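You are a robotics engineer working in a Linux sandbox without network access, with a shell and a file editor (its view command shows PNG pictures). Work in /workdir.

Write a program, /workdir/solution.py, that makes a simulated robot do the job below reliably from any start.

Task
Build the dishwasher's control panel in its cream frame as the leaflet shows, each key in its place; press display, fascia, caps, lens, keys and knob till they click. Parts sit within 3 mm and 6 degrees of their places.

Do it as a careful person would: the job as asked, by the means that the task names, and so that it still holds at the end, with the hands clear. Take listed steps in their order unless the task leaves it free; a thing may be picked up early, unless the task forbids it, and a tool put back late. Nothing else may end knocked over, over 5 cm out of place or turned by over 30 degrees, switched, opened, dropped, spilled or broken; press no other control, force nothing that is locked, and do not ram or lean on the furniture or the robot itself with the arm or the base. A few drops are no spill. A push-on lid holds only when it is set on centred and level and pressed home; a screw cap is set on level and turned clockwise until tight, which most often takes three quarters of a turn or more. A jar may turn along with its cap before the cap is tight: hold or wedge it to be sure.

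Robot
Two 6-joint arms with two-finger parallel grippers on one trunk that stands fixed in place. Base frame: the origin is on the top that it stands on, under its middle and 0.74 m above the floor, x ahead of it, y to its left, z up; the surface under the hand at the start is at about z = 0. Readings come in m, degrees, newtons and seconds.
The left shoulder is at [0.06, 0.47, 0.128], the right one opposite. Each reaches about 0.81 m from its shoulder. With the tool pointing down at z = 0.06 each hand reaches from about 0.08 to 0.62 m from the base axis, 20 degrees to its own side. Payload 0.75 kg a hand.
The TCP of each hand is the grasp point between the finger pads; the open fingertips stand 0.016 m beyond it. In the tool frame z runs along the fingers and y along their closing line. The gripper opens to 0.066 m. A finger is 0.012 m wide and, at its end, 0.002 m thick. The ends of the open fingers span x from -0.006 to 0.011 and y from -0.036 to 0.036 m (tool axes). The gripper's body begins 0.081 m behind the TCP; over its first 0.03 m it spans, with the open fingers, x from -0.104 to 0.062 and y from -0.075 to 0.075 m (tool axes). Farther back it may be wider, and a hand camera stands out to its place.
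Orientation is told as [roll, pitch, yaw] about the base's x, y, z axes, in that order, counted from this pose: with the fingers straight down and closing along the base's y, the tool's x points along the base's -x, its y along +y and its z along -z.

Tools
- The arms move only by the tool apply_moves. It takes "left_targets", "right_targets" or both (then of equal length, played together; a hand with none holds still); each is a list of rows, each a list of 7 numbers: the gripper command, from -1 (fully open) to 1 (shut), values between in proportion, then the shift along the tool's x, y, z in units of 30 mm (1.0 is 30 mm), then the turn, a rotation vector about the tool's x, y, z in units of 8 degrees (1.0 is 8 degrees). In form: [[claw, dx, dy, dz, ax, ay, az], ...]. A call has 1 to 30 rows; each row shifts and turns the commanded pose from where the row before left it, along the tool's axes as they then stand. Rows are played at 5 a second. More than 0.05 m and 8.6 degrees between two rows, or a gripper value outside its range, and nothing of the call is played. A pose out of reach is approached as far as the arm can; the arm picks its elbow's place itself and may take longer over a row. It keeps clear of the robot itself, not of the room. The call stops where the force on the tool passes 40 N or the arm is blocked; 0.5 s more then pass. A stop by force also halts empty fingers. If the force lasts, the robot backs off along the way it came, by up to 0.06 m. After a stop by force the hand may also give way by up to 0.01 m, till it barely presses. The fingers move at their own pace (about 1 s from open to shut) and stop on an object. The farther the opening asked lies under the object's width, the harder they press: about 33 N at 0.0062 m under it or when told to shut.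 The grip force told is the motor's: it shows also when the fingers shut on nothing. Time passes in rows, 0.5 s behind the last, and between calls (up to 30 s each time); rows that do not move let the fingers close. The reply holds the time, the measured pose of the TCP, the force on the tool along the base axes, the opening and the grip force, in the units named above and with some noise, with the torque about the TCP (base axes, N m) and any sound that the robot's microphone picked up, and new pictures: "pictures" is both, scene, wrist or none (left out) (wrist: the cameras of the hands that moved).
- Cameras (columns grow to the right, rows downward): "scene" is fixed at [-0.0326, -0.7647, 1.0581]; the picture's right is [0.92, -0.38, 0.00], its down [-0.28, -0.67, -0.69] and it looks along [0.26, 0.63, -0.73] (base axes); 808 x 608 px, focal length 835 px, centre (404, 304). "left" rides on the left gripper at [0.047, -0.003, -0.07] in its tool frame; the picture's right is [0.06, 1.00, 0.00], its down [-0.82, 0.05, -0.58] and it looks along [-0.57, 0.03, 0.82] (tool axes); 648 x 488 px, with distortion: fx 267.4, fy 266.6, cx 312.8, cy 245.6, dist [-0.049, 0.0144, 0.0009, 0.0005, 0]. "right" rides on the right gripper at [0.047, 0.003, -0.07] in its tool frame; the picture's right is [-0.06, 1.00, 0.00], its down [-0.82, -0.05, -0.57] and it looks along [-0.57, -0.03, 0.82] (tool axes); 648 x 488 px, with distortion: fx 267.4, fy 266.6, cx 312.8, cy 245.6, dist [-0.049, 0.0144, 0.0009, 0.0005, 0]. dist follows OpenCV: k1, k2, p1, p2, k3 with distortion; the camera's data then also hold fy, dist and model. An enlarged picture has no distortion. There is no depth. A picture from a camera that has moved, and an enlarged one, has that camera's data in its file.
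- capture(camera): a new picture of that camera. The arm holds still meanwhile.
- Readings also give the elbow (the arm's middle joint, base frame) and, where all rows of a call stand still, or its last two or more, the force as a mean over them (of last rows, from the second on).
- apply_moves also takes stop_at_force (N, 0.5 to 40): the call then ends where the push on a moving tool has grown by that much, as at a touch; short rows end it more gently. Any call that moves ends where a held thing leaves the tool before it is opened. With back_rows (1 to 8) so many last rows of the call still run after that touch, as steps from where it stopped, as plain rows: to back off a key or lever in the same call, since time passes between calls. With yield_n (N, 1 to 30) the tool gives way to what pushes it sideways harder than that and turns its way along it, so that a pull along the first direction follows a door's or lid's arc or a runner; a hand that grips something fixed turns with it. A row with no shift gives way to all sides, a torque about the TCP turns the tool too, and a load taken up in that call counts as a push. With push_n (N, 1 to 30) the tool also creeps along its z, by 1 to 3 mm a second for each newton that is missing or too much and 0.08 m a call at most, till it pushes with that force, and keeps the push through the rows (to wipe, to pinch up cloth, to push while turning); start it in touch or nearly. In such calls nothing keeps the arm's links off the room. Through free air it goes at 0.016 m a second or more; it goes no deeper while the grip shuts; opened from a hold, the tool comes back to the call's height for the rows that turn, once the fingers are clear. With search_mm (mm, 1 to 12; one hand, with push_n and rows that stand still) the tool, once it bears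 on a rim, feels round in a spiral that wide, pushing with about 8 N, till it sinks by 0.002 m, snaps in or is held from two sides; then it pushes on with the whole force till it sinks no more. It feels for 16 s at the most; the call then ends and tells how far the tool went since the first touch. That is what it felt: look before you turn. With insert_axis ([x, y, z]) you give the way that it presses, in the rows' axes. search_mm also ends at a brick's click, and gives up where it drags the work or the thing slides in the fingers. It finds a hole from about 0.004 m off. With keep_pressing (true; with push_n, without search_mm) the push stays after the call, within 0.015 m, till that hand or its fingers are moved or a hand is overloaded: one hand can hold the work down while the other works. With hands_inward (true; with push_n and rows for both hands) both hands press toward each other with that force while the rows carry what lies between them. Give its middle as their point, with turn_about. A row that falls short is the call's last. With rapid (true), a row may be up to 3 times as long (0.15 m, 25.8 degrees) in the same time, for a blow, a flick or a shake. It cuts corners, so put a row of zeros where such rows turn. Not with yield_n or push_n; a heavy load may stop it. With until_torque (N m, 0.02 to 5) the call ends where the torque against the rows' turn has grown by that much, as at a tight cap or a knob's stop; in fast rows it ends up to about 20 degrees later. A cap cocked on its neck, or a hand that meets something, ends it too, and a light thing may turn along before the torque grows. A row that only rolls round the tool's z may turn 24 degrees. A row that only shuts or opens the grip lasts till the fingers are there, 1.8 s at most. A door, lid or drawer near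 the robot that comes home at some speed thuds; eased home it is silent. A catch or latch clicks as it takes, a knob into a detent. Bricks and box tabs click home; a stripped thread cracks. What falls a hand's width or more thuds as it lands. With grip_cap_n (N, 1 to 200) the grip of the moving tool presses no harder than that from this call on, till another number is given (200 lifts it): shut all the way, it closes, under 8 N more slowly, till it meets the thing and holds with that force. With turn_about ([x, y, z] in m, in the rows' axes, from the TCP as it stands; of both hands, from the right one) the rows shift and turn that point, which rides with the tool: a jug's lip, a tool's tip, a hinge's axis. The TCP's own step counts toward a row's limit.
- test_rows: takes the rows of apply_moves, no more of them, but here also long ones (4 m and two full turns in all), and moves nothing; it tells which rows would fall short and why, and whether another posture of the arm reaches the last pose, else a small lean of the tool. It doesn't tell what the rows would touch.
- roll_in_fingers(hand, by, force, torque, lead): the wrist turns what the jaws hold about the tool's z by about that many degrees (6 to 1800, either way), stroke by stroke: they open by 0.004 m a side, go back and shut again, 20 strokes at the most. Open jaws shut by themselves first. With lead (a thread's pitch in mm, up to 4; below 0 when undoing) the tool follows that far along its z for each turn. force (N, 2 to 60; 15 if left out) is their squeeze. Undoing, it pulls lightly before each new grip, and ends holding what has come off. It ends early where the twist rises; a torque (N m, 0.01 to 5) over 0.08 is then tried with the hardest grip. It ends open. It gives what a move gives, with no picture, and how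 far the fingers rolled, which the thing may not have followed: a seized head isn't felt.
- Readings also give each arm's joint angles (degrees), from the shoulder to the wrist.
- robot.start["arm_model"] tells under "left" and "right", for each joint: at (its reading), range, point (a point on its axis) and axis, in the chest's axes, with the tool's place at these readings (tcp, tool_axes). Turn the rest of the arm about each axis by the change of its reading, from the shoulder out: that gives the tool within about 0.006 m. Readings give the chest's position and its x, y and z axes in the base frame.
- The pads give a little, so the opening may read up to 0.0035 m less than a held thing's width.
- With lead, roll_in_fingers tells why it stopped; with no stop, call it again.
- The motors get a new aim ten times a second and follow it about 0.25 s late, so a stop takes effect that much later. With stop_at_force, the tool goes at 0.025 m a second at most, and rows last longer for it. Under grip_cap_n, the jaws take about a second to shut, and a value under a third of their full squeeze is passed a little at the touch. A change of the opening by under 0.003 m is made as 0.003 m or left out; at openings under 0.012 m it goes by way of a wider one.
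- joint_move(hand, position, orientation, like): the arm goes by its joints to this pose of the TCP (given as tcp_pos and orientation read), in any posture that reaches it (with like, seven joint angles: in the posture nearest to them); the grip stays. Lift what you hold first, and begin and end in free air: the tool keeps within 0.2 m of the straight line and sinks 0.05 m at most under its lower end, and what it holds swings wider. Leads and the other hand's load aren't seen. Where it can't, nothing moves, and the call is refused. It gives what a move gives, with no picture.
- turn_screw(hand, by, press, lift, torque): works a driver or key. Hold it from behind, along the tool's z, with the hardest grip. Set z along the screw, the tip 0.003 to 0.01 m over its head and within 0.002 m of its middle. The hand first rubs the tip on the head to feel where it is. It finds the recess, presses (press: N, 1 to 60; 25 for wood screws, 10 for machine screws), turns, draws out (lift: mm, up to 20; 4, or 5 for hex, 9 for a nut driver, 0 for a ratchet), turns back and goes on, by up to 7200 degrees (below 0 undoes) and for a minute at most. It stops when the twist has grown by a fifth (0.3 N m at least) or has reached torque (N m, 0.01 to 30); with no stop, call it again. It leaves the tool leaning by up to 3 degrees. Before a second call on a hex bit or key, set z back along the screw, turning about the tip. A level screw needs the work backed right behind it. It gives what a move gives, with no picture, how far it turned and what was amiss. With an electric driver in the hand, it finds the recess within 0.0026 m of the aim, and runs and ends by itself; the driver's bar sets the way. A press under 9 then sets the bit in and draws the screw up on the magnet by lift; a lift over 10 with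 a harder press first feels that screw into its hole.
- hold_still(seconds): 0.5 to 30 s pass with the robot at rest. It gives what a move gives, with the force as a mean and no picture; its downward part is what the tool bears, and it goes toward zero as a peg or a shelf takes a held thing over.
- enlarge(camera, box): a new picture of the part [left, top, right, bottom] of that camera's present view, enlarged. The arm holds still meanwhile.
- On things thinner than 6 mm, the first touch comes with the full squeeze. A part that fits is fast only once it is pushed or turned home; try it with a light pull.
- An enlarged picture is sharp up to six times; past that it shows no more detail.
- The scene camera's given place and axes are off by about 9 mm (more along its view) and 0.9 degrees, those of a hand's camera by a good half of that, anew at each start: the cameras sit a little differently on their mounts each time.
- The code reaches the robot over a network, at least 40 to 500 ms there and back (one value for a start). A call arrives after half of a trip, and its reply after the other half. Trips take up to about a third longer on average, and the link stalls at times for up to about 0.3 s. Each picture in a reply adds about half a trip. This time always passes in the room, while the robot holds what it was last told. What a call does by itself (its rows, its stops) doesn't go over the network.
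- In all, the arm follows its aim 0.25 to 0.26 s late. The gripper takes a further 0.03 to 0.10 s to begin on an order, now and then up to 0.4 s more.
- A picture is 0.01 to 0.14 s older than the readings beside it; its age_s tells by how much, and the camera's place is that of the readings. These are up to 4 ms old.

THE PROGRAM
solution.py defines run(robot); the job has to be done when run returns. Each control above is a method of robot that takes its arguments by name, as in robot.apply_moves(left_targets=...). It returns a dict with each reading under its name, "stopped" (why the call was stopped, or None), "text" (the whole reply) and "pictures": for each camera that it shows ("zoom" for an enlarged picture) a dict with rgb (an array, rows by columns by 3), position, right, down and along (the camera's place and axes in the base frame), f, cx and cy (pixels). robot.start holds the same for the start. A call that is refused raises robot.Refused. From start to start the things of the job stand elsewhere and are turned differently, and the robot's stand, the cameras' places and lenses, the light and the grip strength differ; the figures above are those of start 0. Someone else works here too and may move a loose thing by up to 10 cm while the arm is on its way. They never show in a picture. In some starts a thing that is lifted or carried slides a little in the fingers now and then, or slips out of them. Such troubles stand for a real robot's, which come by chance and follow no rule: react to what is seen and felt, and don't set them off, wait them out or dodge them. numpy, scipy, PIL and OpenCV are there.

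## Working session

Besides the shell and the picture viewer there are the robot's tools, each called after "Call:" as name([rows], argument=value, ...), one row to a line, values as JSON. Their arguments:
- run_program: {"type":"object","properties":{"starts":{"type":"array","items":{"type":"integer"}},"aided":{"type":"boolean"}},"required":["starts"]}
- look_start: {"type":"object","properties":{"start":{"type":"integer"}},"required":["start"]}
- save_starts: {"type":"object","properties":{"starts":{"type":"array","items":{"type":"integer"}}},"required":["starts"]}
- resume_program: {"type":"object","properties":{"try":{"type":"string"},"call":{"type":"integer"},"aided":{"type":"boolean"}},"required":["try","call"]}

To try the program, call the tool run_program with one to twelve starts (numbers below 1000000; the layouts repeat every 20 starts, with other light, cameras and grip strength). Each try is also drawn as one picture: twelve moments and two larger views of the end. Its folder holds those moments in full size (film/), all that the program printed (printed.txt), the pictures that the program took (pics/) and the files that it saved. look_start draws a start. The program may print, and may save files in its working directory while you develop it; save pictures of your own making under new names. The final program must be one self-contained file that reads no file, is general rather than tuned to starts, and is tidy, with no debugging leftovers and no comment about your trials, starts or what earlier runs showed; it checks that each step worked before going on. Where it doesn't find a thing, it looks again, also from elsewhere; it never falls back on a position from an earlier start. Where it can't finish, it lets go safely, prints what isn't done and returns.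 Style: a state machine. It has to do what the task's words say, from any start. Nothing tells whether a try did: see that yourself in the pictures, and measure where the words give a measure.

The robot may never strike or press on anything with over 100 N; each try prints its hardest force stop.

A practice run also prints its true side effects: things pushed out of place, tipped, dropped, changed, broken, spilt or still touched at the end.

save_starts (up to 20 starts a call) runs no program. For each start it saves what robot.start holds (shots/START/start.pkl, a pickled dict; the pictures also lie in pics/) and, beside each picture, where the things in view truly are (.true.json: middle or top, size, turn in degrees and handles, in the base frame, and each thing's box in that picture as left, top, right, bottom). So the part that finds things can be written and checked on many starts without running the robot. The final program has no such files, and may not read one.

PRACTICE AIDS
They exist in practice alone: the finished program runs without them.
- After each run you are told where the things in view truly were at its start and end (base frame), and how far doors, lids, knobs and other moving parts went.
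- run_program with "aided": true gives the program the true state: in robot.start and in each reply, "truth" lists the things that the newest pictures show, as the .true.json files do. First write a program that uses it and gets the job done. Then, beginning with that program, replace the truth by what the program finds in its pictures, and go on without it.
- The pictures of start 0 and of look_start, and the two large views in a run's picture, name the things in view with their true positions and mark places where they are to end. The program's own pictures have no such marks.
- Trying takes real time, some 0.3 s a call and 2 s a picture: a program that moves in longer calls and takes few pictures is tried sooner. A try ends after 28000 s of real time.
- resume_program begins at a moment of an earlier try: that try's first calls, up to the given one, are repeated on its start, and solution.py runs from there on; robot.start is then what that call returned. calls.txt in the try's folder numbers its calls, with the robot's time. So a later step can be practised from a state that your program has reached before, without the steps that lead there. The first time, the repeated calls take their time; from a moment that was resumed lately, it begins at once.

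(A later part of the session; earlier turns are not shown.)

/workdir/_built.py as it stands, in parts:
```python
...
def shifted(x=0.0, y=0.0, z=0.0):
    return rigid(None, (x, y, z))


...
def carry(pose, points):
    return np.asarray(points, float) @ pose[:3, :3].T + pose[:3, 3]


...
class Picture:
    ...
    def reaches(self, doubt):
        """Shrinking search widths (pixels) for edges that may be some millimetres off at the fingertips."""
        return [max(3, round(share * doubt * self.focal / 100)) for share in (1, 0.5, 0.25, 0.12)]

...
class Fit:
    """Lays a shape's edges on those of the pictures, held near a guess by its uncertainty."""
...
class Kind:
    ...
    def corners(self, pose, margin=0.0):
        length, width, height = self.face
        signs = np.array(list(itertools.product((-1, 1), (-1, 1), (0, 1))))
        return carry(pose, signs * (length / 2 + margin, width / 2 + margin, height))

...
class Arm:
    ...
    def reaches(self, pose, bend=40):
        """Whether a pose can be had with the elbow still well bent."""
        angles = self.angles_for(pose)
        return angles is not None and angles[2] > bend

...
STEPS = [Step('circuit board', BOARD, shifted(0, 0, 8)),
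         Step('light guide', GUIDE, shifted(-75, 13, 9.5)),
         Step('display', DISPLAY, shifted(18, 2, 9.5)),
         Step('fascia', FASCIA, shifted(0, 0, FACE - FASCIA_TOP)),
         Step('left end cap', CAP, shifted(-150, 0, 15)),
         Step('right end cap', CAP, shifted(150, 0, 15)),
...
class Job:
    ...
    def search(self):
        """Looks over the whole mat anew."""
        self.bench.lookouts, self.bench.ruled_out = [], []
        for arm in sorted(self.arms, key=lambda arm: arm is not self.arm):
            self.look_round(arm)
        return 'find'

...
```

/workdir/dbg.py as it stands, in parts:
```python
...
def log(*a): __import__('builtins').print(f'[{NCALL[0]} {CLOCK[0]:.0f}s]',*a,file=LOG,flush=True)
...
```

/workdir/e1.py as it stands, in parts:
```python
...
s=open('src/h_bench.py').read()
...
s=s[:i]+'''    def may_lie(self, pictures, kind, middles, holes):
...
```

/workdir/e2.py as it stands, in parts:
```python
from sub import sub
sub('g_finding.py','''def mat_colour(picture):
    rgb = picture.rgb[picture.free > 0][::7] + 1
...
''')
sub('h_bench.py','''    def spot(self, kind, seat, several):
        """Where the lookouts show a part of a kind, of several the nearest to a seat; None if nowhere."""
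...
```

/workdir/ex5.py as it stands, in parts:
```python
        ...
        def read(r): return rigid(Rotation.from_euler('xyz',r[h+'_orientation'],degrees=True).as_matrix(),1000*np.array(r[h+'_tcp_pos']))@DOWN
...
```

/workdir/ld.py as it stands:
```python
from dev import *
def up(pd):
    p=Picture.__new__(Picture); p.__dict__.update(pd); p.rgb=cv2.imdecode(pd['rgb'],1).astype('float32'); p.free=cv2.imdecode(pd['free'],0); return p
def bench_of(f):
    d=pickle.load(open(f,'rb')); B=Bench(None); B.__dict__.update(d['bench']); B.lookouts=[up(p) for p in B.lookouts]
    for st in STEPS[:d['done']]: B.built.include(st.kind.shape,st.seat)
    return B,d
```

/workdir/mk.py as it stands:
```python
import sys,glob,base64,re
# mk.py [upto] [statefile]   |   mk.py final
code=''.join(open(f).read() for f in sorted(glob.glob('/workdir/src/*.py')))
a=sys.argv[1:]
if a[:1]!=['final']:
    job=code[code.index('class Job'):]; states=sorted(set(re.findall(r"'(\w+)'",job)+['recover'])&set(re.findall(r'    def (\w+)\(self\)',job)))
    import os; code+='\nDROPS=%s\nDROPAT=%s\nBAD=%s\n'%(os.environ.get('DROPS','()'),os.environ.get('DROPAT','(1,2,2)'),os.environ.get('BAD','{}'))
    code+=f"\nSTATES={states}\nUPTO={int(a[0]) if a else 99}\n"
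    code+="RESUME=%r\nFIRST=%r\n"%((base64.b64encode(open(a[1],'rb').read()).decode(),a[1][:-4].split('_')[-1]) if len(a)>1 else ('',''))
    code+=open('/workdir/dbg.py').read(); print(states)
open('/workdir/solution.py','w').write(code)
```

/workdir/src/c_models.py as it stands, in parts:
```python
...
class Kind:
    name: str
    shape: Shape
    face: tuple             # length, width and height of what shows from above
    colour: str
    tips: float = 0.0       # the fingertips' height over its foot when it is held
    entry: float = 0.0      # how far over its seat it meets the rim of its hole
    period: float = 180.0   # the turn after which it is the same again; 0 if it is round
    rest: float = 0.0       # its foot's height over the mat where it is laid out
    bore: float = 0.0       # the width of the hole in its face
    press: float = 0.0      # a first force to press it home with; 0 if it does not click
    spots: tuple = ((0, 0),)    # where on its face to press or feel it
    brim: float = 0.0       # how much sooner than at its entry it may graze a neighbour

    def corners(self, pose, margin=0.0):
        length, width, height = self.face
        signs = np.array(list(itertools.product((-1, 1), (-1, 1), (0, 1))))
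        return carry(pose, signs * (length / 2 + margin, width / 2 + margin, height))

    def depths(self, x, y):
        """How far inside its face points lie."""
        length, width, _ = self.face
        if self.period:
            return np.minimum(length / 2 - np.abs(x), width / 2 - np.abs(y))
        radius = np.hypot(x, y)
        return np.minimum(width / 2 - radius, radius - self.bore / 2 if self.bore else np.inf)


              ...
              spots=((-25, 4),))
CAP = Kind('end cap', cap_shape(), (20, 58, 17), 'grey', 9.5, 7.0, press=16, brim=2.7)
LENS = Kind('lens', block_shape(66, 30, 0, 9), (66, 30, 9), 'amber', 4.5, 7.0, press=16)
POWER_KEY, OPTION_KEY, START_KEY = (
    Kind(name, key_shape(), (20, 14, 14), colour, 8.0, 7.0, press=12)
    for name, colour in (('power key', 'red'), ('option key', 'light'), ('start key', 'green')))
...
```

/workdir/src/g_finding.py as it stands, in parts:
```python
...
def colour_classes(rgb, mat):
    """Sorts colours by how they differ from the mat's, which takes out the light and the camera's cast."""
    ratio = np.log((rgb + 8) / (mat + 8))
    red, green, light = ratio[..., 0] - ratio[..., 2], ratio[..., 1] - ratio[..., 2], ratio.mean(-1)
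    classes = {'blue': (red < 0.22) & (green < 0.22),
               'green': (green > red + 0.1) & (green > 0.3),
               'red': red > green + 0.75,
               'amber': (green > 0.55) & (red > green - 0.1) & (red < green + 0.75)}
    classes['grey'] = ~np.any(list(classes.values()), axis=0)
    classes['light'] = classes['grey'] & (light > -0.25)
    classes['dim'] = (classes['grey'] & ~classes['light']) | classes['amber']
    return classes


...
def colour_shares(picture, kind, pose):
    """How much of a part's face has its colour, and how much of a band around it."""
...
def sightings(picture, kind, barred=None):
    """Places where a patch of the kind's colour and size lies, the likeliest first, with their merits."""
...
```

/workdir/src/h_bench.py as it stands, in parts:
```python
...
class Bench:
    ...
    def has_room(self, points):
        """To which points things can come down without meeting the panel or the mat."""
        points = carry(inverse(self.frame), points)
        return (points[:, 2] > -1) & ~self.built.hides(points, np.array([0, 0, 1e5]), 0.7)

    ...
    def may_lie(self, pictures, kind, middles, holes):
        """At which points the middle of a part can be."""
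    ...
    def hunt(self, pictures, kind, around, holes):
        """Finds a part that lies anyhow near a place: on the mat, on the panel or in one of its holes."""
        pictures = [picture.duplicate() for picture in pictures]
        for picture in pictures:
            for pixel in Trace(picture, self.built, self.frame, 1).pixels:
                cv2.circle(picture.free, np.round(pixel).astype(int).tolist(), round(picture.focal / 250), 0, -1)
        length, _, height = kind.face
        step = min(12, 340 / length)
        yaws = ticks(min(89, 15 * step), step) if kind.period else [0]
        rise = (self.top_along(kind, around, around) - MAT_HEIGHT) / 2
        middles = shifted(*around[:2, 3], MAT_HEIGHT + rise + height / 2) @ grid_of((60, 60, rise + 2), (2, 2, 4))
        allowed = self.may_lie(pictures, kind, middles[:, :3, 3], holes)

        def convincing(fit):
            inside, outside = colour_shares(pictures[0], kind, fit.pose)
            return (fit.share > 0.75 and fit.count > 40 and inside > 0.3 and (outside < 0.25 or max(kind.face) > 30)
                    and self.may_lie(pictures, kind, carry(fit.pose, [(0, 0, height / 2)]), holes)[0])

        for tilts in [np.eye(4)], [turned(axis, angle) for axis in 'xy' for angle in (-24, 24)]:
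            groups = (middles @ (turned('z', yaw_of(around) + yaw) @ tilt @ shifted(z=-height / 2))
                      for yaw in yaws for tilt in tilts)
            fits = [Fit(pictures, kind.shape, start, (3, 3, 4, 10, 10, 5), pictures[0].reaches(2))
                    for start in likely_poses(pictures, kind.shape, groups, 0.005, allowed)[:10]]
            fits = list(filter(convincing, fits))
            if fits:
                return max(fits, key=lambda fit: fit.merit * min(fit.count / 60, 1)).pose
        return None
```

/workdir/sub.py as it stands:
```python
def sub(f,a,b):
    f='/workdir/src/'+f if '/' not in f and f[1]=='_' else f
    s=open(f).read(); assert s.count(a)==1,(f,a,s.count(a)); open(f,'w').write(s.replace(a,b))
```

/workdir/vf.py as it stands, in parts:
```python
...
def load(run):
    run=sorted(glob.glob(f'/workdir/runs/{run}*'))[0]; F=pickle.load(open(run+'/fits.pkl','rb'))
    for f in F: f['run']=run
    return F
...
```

View /workdir/v/a.png

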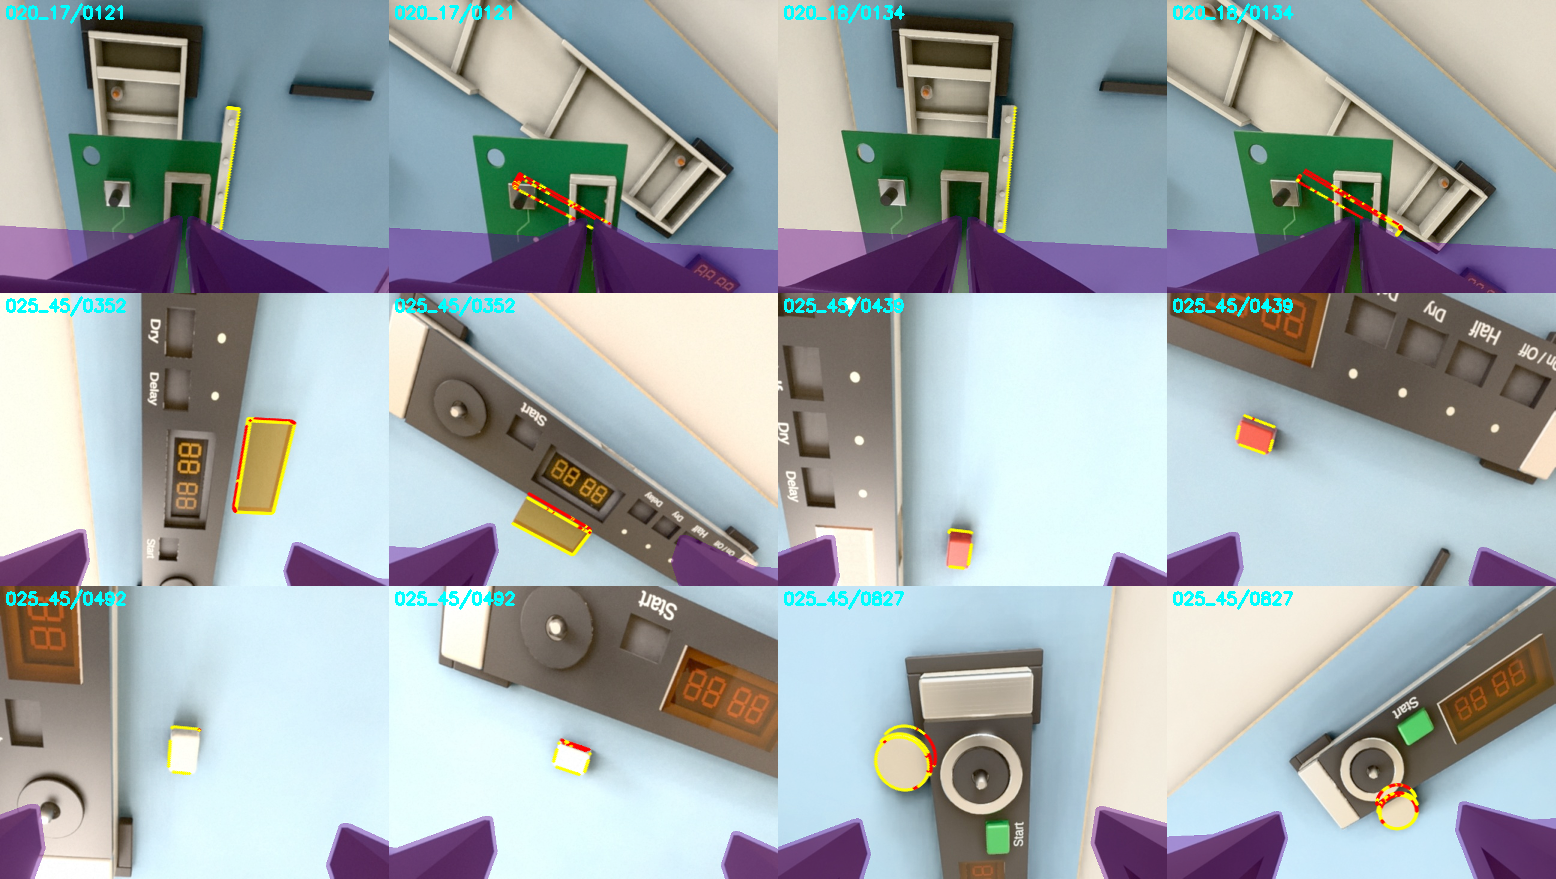

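```bash
cd /workdir && cat > t35.py <<'E'
import glob,re,collections,sys
import numpy as np
D=collections.defaultdict(list)
for f in sorted(sum((glob.glob(f'runs/{a}_*/log.txt') for a in sys.argv[1:]),[])):
    st=None
    for l in open(f):
        m=re.match(r'\[\d+ \d+s\] ([A-Z_]+) (.*) (left|right)',l)
        if m: st=m.group(1),m.group(2)
        m=re.search(r'colour ([\d.]+) ([\d.]+)',l)
        if m and st[0]=='APPROACH': D[st[1]].append((float(m.group(1)),float(m.group(2)),f[5:16]))
for k,v in D.items():
    print(k,len(v),'inside low',[(a,c) for a,b,c in sorted(v)[:4]],'around high',[(b,c) for a,b,c in sorted(v,key=lambda t:-t[1])[:2]])
E
python3 t35.py 022 023 024 025
```

```text
circuit board 16 inside low [(0.43, '025_start45'), (0.44, '024_start31'), (0.44, '024_start39'), (0.45, '024_start33')] around high [(0.0, '024_start29'), (0.0, '024_start30')]
light guide 17 inside low [(1.0, '024_start29'), (1.0, '024_start30'), (1.0, '024_start31'), (1.0, '024_start32')] around high [(0.0, '024_start29'), (0.0, '024_start30')]
display 21 inside low [(0.0, '024_start29'), (0.9, '024_start43'), (0.91, '024_start29'), (0.91, '024_start33')] around high [(0.0, '024_start29'), (0.0, '024_start29')]
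fascia 20 inside low [(0.83, '024_start33'), (0.84, '024_start31'), (0.86, '024_start34'), (0.86, '024_start37')] around high [(0.41, '025_start45'), (0.16, '025_start46')]
left end cap 23 inside low [(0.56, '025_start45'), (0.77, '025_start46'), (0.93, '025_start45'), (0.98, '024_start33')] around high [(0.62, '025_start46'), (0.24, '025_start45')]
right end cap 26 inside low [(0.0, '024_start34'), (0.2, '025_start46'), (0.48, '025_start44'), (0.71, '025_start46')] around high [(0.69, '025_start46'), (0.45, '025_start44')]
lens 22 inside low [(0.4, '025_start44'), (0.4, '025_start44'), (1.0, '024_start29'), (1.0, '024_start30')] around high [(0.0, '024_start29'), (0.0, '024_start30')]
On/Off key 24 inside low [(0.99, '024_start37'), (1.0, '024_start29'), (1.0, '024_start29'), (1.0, '024_start32')] around high [(0.11, '024_start30'), (0.11, '024_start31')]
Half key 24 inside low [(0.95, '025_start45'), (1.0, '024_start29'), (1.0, '024_start29'), (1.0, '024_start32')] around high [(0.06, '024_start30'), (0.06, '024_start31')]
Dry key 15 inside low [(0.94, '025_start45'), (1.0, '025_start45'), (1.0, '025_start45'), (1.0, '024_start31')] around high [(0.12, '024_start34'), (0.12, '024_start39')]
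Delay key 15 inside low [(1.0, '024_start30'), (1.0, '024_start31'), (1.0, '024_start35'), (1.0, '025_start45')] around high [(0.06, '024_start33'), (0.06, '024_start34')]
Start key 15 inside low [(1.0, '024_start29'), (1.0, '024_start30'), (1.0, '024_start31'), (1.0, '024_start32')] around high [(0.05, '025_start45'), (0.03, '024_start33')]
dial ring 14 inside low [(0.88, '024_start30'), (0.92, '024_start35'), (0.93, '024_start43'), (0.94, '024_start29')] around high [(0.19, '025_start45'), (0.0, '024_start29')]
knob 15 inside low [(0.93, '024_start32'), (0.93, '024_start37'), (0.94, '024_start29'), (0.94, '024_start38')] around high [(0.41, '025_start45'), (0.41, '025_start45')]
```

```bash
cd /workdir && cat > t36.py <<'E'
# merits of all sightings in the first lookouts of runs
from ld import *
out={}
for r in sorted(glob.glob('runs/02[0-5]_start*')):
    fs=sorted(glob.glob(r+'/s*_find.pkl'))
    if not fs: continue
    B,d=bench_of(fs[0]); res={}
    for kind in {s.kind for s in STEPS}:
        L=sorted([(m,p[0,3],p[1,3]) for pic in B.lookouts for m,p in sightings(pic,kind,B.in_frame)],reverse=True); U=[]
        for m,x,y in L:
            if all(np.hypot(x-u[1],y-u[2])>20 for u in U): U.append((m,x,y))
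        res[kind.name]=U[:5]
    out[r[5:]]=res
pickle.dump(out,open(sys.argv[1],'wb'))
E
python3 t36.py v/before.pkl &
sleep 5
python3 - <<'E'
from sub import sub
sub('g_finding.py',"""    classes = {'blue': (red < 0.22) & (green < 0.22),""","""    classes = {'blue': (red < 0.22) & (green < 0.22) & (rgb.min(-1) < 245),""")
sub('h_bench.py','''            inside, outside = colour_shares(pictures[0], kind, fit.pose)
            return (fit.share > 0.75 and fit.count > 40 and inside > 0.3 and (outside < 0.25 or max(kind.face) > 30)
                    and self.may_lie(pictures, kind, carry(fit.pose, [(0, 0, height / 2)]), holes)[0])
''','''            inside, outside = colour_shares(pictures[0], kind, fit.pose)
            return (fit.share > 0.75 and fit.count > 40 and inside > 0.3 and (outside < 0.25 or max(kind.face) > 30)
                    and self.has_room(kind.corners(shifted(z=3) @ fit.pose, -2)[1::2]).all()
                    and self.may_lie(pictures, kind, carry(fit.pose, [(0, 0, height / 2)]), holes)[0])
''')
sub('h_bench.py','''            fits = [Fit(pictures, kind.shape, start, (3, 3, 4, 10, 10, 5), pictures[0].reaches(2))
''','''            fits = [Fit(pictures, kind.shape, start, (3, 3, 4, 10, 10, 5), pictures[0].reaches(2), blockers)
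''')
sub('h_bench.py','''        allowed = self.may_lie(pictures, kind, middles[:, :3, 3], holes)
''','''        allowed, blockers = self.may_lie(pictures, kind, middles[:, :3, 3], holes), [(self.built, self.frame)]
''')
E
python3 t36.py v/after.pkl; wait
python3 - <<'E'
import pickle
a=pickle.load(open('/workdir/v/before.pkl','rb'));b=pickle.load(open('/workdir/v/after.pkl','rb'))
print(len(a))
N={'end cap':2,'option key':3}
for r in a:
    for k in a[r]:
        x=[round(u[0],2) for u in a[r][k]]; y=[round(u[0],2) for u in b[r][k]]
        if x!=y: print(r,k,x,y)
E
```

```text
Still running in the background as job /tmp/bash_jobs.1000/b67d7133fe58 (pid 8812).
```

```bash
cd /workdir && ps aux | grep t36 | head; ls -la v/*.pkl; ls -d runs/02[0-5]_start* | wc -l; cat /tmp/bash_jobs.1000/b67d7133fe58/std*
```

```text
agent     9152  0.0  0.0   4320  2680 ?        S    13:32   0:00 grep t36
28
ls: cannot access 'v/*.pkl': No such file or directory
```

```bash
cd /workdir && cat /tmp/bash_jobs.1000/b67d7133fe58/std* | cut -c1-150 | head -70; (python3 t33.py 0 020 021 024 025 > o1.txt 2>&1 &) ; sleep 3; timeout 560 python3 t33.py 1 020 021 024 025 > o2.txt 2>&1; sleep 10; cat o1.txt o2.txt | cut -c1-5 | sort | uniq -c; cat o1.txt o2.txt | grep -v '^ok\|^none\|light g' | sort -k2
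```

```text
28
      8 FALSE
     15 miss 
     27 none 
     61 ok   
miss  025_44/0354 end cap true [154.  55.  15.] y-0 t17 now None 12s
miss  025_45/0439 power k true [ 8. 65.  7.] y-2 t0 now None 7s
miss  025_45/0746 dial ri true [115.  48.  18.] y-1 t45 now None 2s
miss  025_45/0849 knob true [114.  47.   9.] y-1 t0 now None 2s
miss  025_46/0252 end cap true [-156.   45.   21.] y1 t34 now None 10s
miss  025_46/0258 end cap true [-156.   45.   21.] y1 t34 now None 9s
miss  025_46/0264 end cap true [-156.   45.   21.] y1 t34 now None 10s
miss  025_46/0278 end cap true [-156.   45.   21.] y1 t34 now None 10s
FALSE 025_44/0345 end cap true [154.  55.  15.] y-0 t17 now [153.   3.  20.] y0 t15 n294 s0.83 m0.79 c0.62/0.86 3s
FALSE 025_44/0366 end cap true [154.  55.  15.] y-0 t17 now [151.  -1.  14.] y0 t13 n104 s1.00 m1.00 c0.56/0.79 3s
FALSE 025_46/0239 end cap true [-154.   45.   21.] y-0 t35 now [-150.   -0.   20.] y0 t5 n62 s0.94 m0.89 c0.69/0.68 2s
FALSE 025_46/0357 end cap true [230.   2.  10.] y2 t90 now [215.   1.  15.] y-4 t2 n354 s0.80 m0.75 c0.88/0.33 3s
FALSE 025_46/0373 end cap true [230.   2.  10.] y2 t90 now [155.  -0.  23.] y0 t22 n52 s1.00 m1.00 c0.90/0.65 12s
FALSE 025_46/0382 end cap true [230.   2.  10.] y2 t90 now [153.  -1.  14.] y1 t6 n161 s0.78 m0.66 c0.93/0.84 3s
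FALSE 025_46/0388 end cap true [230.   2.  10.] y2 t90 now [151.   0.  17.] y-0 t13 n234 s0.79 m0.77 c0.88/0.76 12s
FALSE 025_46/0402 end cap true [230.   2.  10.] y2 t90 now [155.   0.  14.] y0 t7 n234 s0.85 m0.73 c0.90/0.82 3s
```

```bash
cd /workdir && cat o1.txt o2.txt | grep 'end cap' | grep -v '^FALSE\|^miss' | sort -k2; python3 t34.py 025_44/0345 025_46/0239 025_46/0357 025_46/0373 >/dev/null
```

```text
ok    021_22/0301 end cap true [404. 180.   9.] y-0 t0 now [404. 180.   4.] y0 t2 n268 s0.92 m0.90 c1.00/0.00 2s
ok    021_25/0229 end cap true [-389.   72.    9.] y-0 t0 now [-391.   70.    7.] y0 t1 n321 s0.98 m0.95 c1.00/0.00 2s
ok    021_28/0231 end cap true [375. 184.   9.] y-0 t0 now [375. 183.   9.] y-1 t2 n265 s0.96 m0.93 c1.00/0.00 2s
ok    024_33/0202 end cap true [-395.  130.    9.] y-0 t0 now [-394.  132.    8.] y-0 t1 n272 s0.88 m0.86 c1.00/0.00 2s
ok    024_33/0244 end cap true [395. 130.   9.] y-0 t0 now [395. 129.   7.] y-0 t2 n270 s0.95 m0.92 c1.00/0.00 2s
ok    024_34/0228 end cap true [400. 184.   9.] y-0 t0 now [399. 186.  11.] y0 t2 n268 s0.88 m0.86 c1.00/0.00 2s
ok    024_43/0242 end cap true [395. 130.   9.] y-0 t0 now [393. 132.   8.] y0 t2 n269 s0.94 m0.92 c1.00/0.00 2s
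ok    025_44/0290 end cap true [-194.   75.    9.] y-2 t0 now [-193.   76.    9.] y-2 t1 n272 s0.96 m0.93 c1.00/0.00 3s
ok    025_44/0360 end cap true [154.  55.  15.] y-0 t17 now [154.  58.  14.] y1 t21 n272 s0.87 m0.83 c0.99/0.15 12s
ok    025_45/0239 end cap true [-152.   62.    9.] y-1 t2 now [-151.   63.   10.] y-1 t3 n274 s0.92 m0.91 c1.00/0.14 3s
ok    025_45/0290 end cap true [395. 129.   9.] y2 t0 now [394. 128.  10.] y2 t2 n272 s0.97 m0.95 c1.00/0.00 2s
ok    025_46/0335 end cap true [-156.   60.   13.] y1 t11 now [-156.   60.   13.] y1 t10 n270 s0.97 m0.93 c1.00/0.17 3s
ok    025_46/0367 end cap true [230.   2.  10.] y2 t90 now [233.   1.  12.] y-2 t31 n376 s0.81 m0.78 c0.96/0.01 9s
ok    025_47/0260 end cap true [-155.   62.   13.] y3 t11 now [-155.   61.   14.] y3 t10 n271 s1.00 m0.98 c1.00/0.12 3s
ok    025_47/0313 end cap true [338. 115.   9.] y-2 t0 now [338. 115.   8.] y-2 t2 n324 s0.83 m0.78 c1.00/0.00 2s
```

View /workdir/v/a.png

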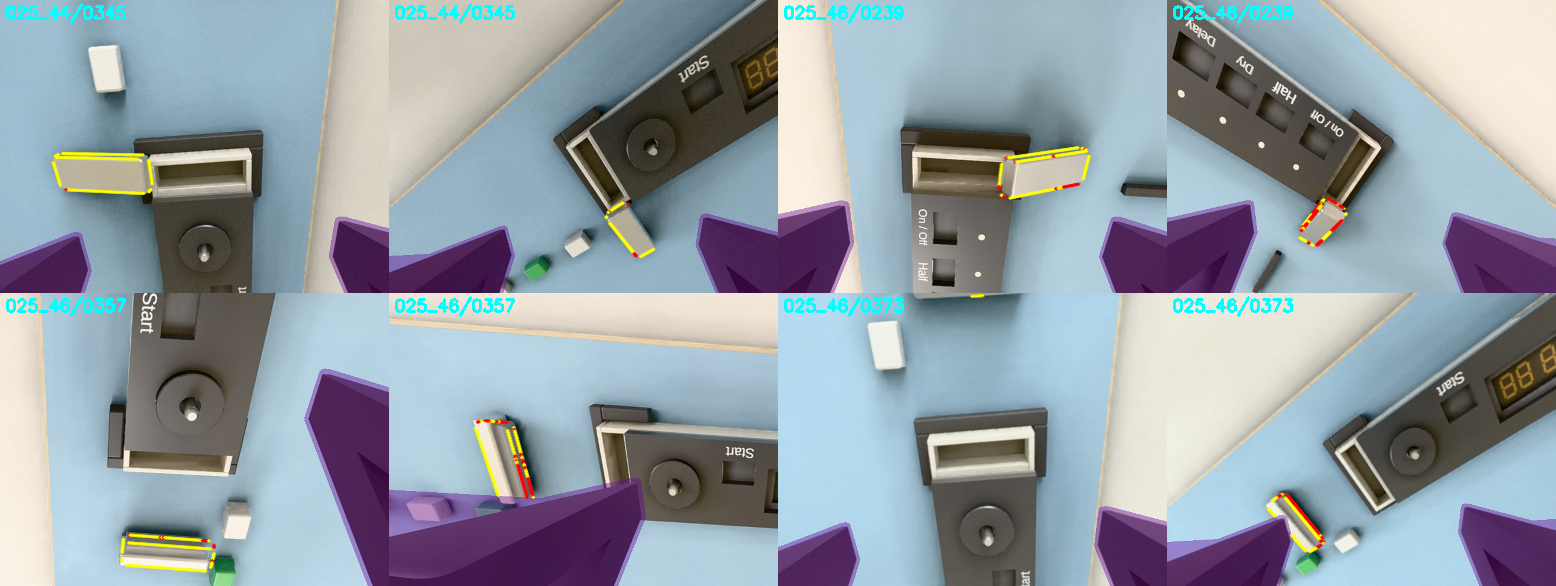

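```bash
cd /workdir && python3 - <<'E'
from sub import sub
sub('h_bench.py','''inside > 0.3 and (outside < 0.25 or max(kind.face) > 30)
                    and self.has_room(kind.corners(shifted(z=3) @ fit.pose, -2)[1::2]).all()
''','''inside > 0.3 and outside <= kind.halo
''')
sub('c_models.py','''    brim: float = 0.0       # how much sooner than at its entry it may graze a neighbour
''','''    brim: float = 0.0       # how much sooner than at its entry it may graze a neighbour
    halo: float = 1.0       # the share of its surroundings that may have its colour; more is a bit of the panel
''')
sub('c_models.py','press=16, brim=2.7)','press=16, brim=2.7, halo=0.45)')
sub('c_models.py','8.0, 7.0, press=12)','8.0, 7.0, press=12, halo=0.25)')
E
(python3 t33.py 0 021 025 > o1.txt 2>&1 &) ; sleep 3; timeout 560 python3 t33.py 1 021 025 > o2.txt 2>&1; sleep 10; cat o1.txt o2.txt | cut -c1-5 | sort | uniq -c; cat o1.txt o2.txt | grep -v '^ok\|^none' | sort -k2
```

```text
      1 FALSE
      9 miss 
     19 none 
     47 ok   
miss  025_44/0354 end cap true [154.  55.  15.] y-0 t17 now None 11s
miss  025_45/0439 power k true [ 8. 65.  7.] y-2 t0 now None 7s
miss  025_45/0746 dial ri true [115.  48.  18.] y-1 t45 now None 2s
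miss  025_45/0849 knob true [114.  47.   9.] y-1 t0 now None 2s
miss  025_46/0239 end cap true [-154.   45.   21.] y-0 t35 now None 10s
miss  025_46/0252 end cap true [-156.   45.   21.] y1 t34 now None 10s
miss  025_46/0258 end cap true [-156.   45.   21.] y1 t34 now None 9s
miss  025_46/0264 end cap true [-156.   45.   21.] y1 t34 now None 10s
miss  025_46/0278 end cap true [-156.   45.   21.] y1 t34 now None 10s
FALSE 025_46/0357 end cap true [230.   2.  10.] y2 t90 now [215.   1.  15.] y-4 t2 n354 s0.80 m0.75 c0.88/0.33 3s
```

```bash
cd /workdir && cat src/d_chain.py src/f_calibration.py; python3 mk.py 14 >/dev/null; python3 mock.py 012 0 2>&1 | tail -5; python3 mock.py 1 0.08 3 2>&1 | tail -3; python3 mk.py final; awk 'length>120{print FILENAME": "FNR}' solution.py; python3 - <<'E'
import re,ast
s=open('/workdir/solution.py').read(); t=ast.parse(s)
names=[n.name for n in ast.walk(t) if isinstance(n,(ast.FunctionDef,ast.ClassDef))]+[x.id for n in t.body if isinstance(n,ast.Assign) for tt in n.targets for x in ast.walk(tt) if isinstance(x,ast.Name)]
print([n for n in names if len(re.findall(r'\b'+n+r'\b',s))<2])
attrs={n.attr for n in ast.walk(t) if isinstance(n,ast.Attribute) and isinstance(n.ctx,ast.Store)}
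loads={n.attr for n in ast.walk(t) if isinstance(n,ast.Attribute) and isinstance(n.ctx,ast.Load)}
print(attrs-loads)
E
```

```text
# ---------------------------------------------------------------- kinematics

JOINTS = [0, 1, 3, 4, 5, 6]     # the listed joints that move
DOWN = turned('y', 180)         # the tool with its fingers straight down


class Chain:
    """The six joints of an arm; angles are in degrees."""

    def __init__(self, model, chest):
        self.home = np.array(model['at'])[JOINTS]
        self.limits = np.array(model['range'])[JOINTS]
        self.points = carry(chest, 1000 * np.array(model['point'])[JOINTS])
        self.axes = unit(np.array(model['axis'])[JOINTS]) @ chest[:3, :3].T
        axes = Rotation.from_matrix(np.array(model['tool_axes']).T).as_matrix()
        self.tool = chest @ rigid(axes, 1000 * np.array(model['tcp']))

    def pose_and_slopes(self, angles):
        """The tool's pose, and its shift and turn for each degree of each joint."""
        turns = Rotation.from_rotvec(self.axes * (angles - self.home)[:, None], degrees=True).as_matrix()
        pose, axes, points = np.eye(4), [], []
        for turn, axis, point in zip(turns, self.axes, self.points):
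            axes.append(pose[:3, :3] @ axis)
            points.append(carry(pose, point))
            pose = pose @ rigid(turn, point - turn @ point)
        pose = pose @ self.tool
        return pose, np.c_[np.radians(np.cross(axes, pose[:3, 3] - points)), axes].T

    def pose(self, angles):
        return self.pose_and_slopes(angles)[0]

    def solve(self, goal, angles):
        """The angles for a pose, found from nearby ones; None where the arm falls short."""
        angles = np.array(angles, float)
        for _ in range(40):
            pose, slopes = self.pose_and_slopes(angles)
            turn = twist_of(goal @ inverse(pose))[3:]
            step = np.linalg.lstsq(slopes, np.r_[goal[:3, 3] - pose[:3, 3], turn], rcond=1e-5)[0]
            angles += step * min(1, 20 / max(np.abs(step).max(), 1e-9))
            if np.abs(step).max() < 1e-3:
                return angles if np.abs(goal - pose).max() < 0.1 else None
        return None


# ---------------------------------------------------------------- calibration

ERROR_SIZES = np.array([25, 25, 4, 4] + [2.5] * 5 + [6] * 3 + [1] * 3)


def whitener(covariance):
    return np.linalg.inv(np.linalg.cholesky(covariance))


def fit_frame(picture, guess):
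    """Finds the frame in a picture whose camera may be some centimetres and degrees off; None if it fails."""
    swings = picture.pose @ grid_of((0, 0, 0, 5, 5, 6), (1, 1, 1, 0.5, 0.5, 1)) @ inverse(picture.pose)
    best = None
    for across, along in itertools.product((0, 30, -30), (0, 25, -25, 50, -50, 75, -75)):
        start = guess @ shifted(along, across)
        rough, = likely_poses([picture], FRAME.shape, [swings @ start], 0.0075)
        for lift in 0, -10, 10:
            fit = Fit([picture], FRAME.shape, rough @ shifted(z=lift), (10, 10, 10, 4, 4, 4), (8, 6, 4, 3))
            if fit.count > 250 and fit.share > (best.share if best else 0.88):
                best = fit
        if best and best.share > 0.92:
            break
    return best


def pins_shown(picture, pose):
    """How orange the picture is where the frame's pins would stand."""
    pixels = picture.project(carry(inverse(picture.pose) @ pose, [(x, y, 12) for x, y in PINS]))
    rgb = picture.colours(pixels[:, None] + np.array(list(itertools.product(range(-2, 3), repeat=2)))) + 8
    return float(((rgb[..., 0] > 2 * rgb[..., 2]).mean(1) * picture.shows(pixels)).sum())


class Calibration:
    """Finds an arm's errors from views of the frame and of its own fingertips."""

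    def __init__(self, arm, frame):
        self.arm, self.frame = arm, frame
        self.views, self.pictures, self.tips = [], [], None
        self.pins = 0.0     # above zero if the frame faces the way it was taken to

    def add(self, picture):
        """Takes in a picture from the present pose; tells whether the frame was found in it."""
        arm = self.arm
        self._measure_tips(picture)
        fit = fit_frame(picture, self.frame)
        if fit is None:
            return False
        self.pins += pins_shown(picture, fit.pose) - pins_shown(picture, fit.pose @ turned('z', 180))
        floor = np.diag(np.square([0.4, 0.4, 0.4, 0.15, 0.1, 0.1]))
        self.views.append((arm.angles, inverse(picture.pose) @ fit.pose, whitener(fit.covariance + floor)))
        arm.set_errors(least_squares(self._misses, arm.errors, loss='soft_l1', f_scale=2, x_scale=ERROR_SIZES).x)
        return True

    def _measure_tips(self, picture):
        if self.tips is not None and len(self.pictures) >= 4:
            return
        picture = picture.duplicate()
        picture.pose, picture.free[:] = np.eye(4), 1
        self.pictures.append(picture)
        shape, told = finger_shape(WIDE_OPEN), inverse(self.arm.told_mount) @ TIPS
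        rough, = likely_poses([picture], shape, [told @ grid_of((12, 12, 12), 1.2)], 0.0056)
        fit = Fit(self.pictures, shape, told, (8, 8, 8, 1, 1, 1), (5, 3, 3), start=rough)
        if fit.share > 0.6:
            self.tips = fit.pose, whitener(fit.covariance + np.diag(np.square([0.3, 0.2, 0.3, 1, 1, 0.1])))
        else:
            self.pictures.pop()

    def _misses(self, errors):
        arm = self.arm
        arm.set_errors(errors)
        misses = [errors / ERROR_SIZES]
        for angles, seen, weights in self.views:
            misses.append(weights @ twist_of(inverse(arm.pose_at(angles) @ arm.mount @ seen) @ self.frame))
        if self.tips is not None:
            misses.append(self.tips[1] @ twist_of(inverse(arm.mount @ self.tips[0])))
        return np.concatenate(misses)
layout 0 clock 799 calls 514
The panel is built.
layout 1 clock 735 calls 485
The panel is built.
layout 2 clock 670 calls 456
Half key: stopped in row 1: the held thing left the tool
The panel is built.
layout 1 clock 831 calls 533
[]
set()
```

```bash
cd /workdir && cp -r src bak/src_026 && cp solution.py bak/final_026.py && tail -5 solution.py && wc -l solution.py
```

```text
        return 'end'


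def run(robot):
    Job(robot).run()
1735 solution.py
```

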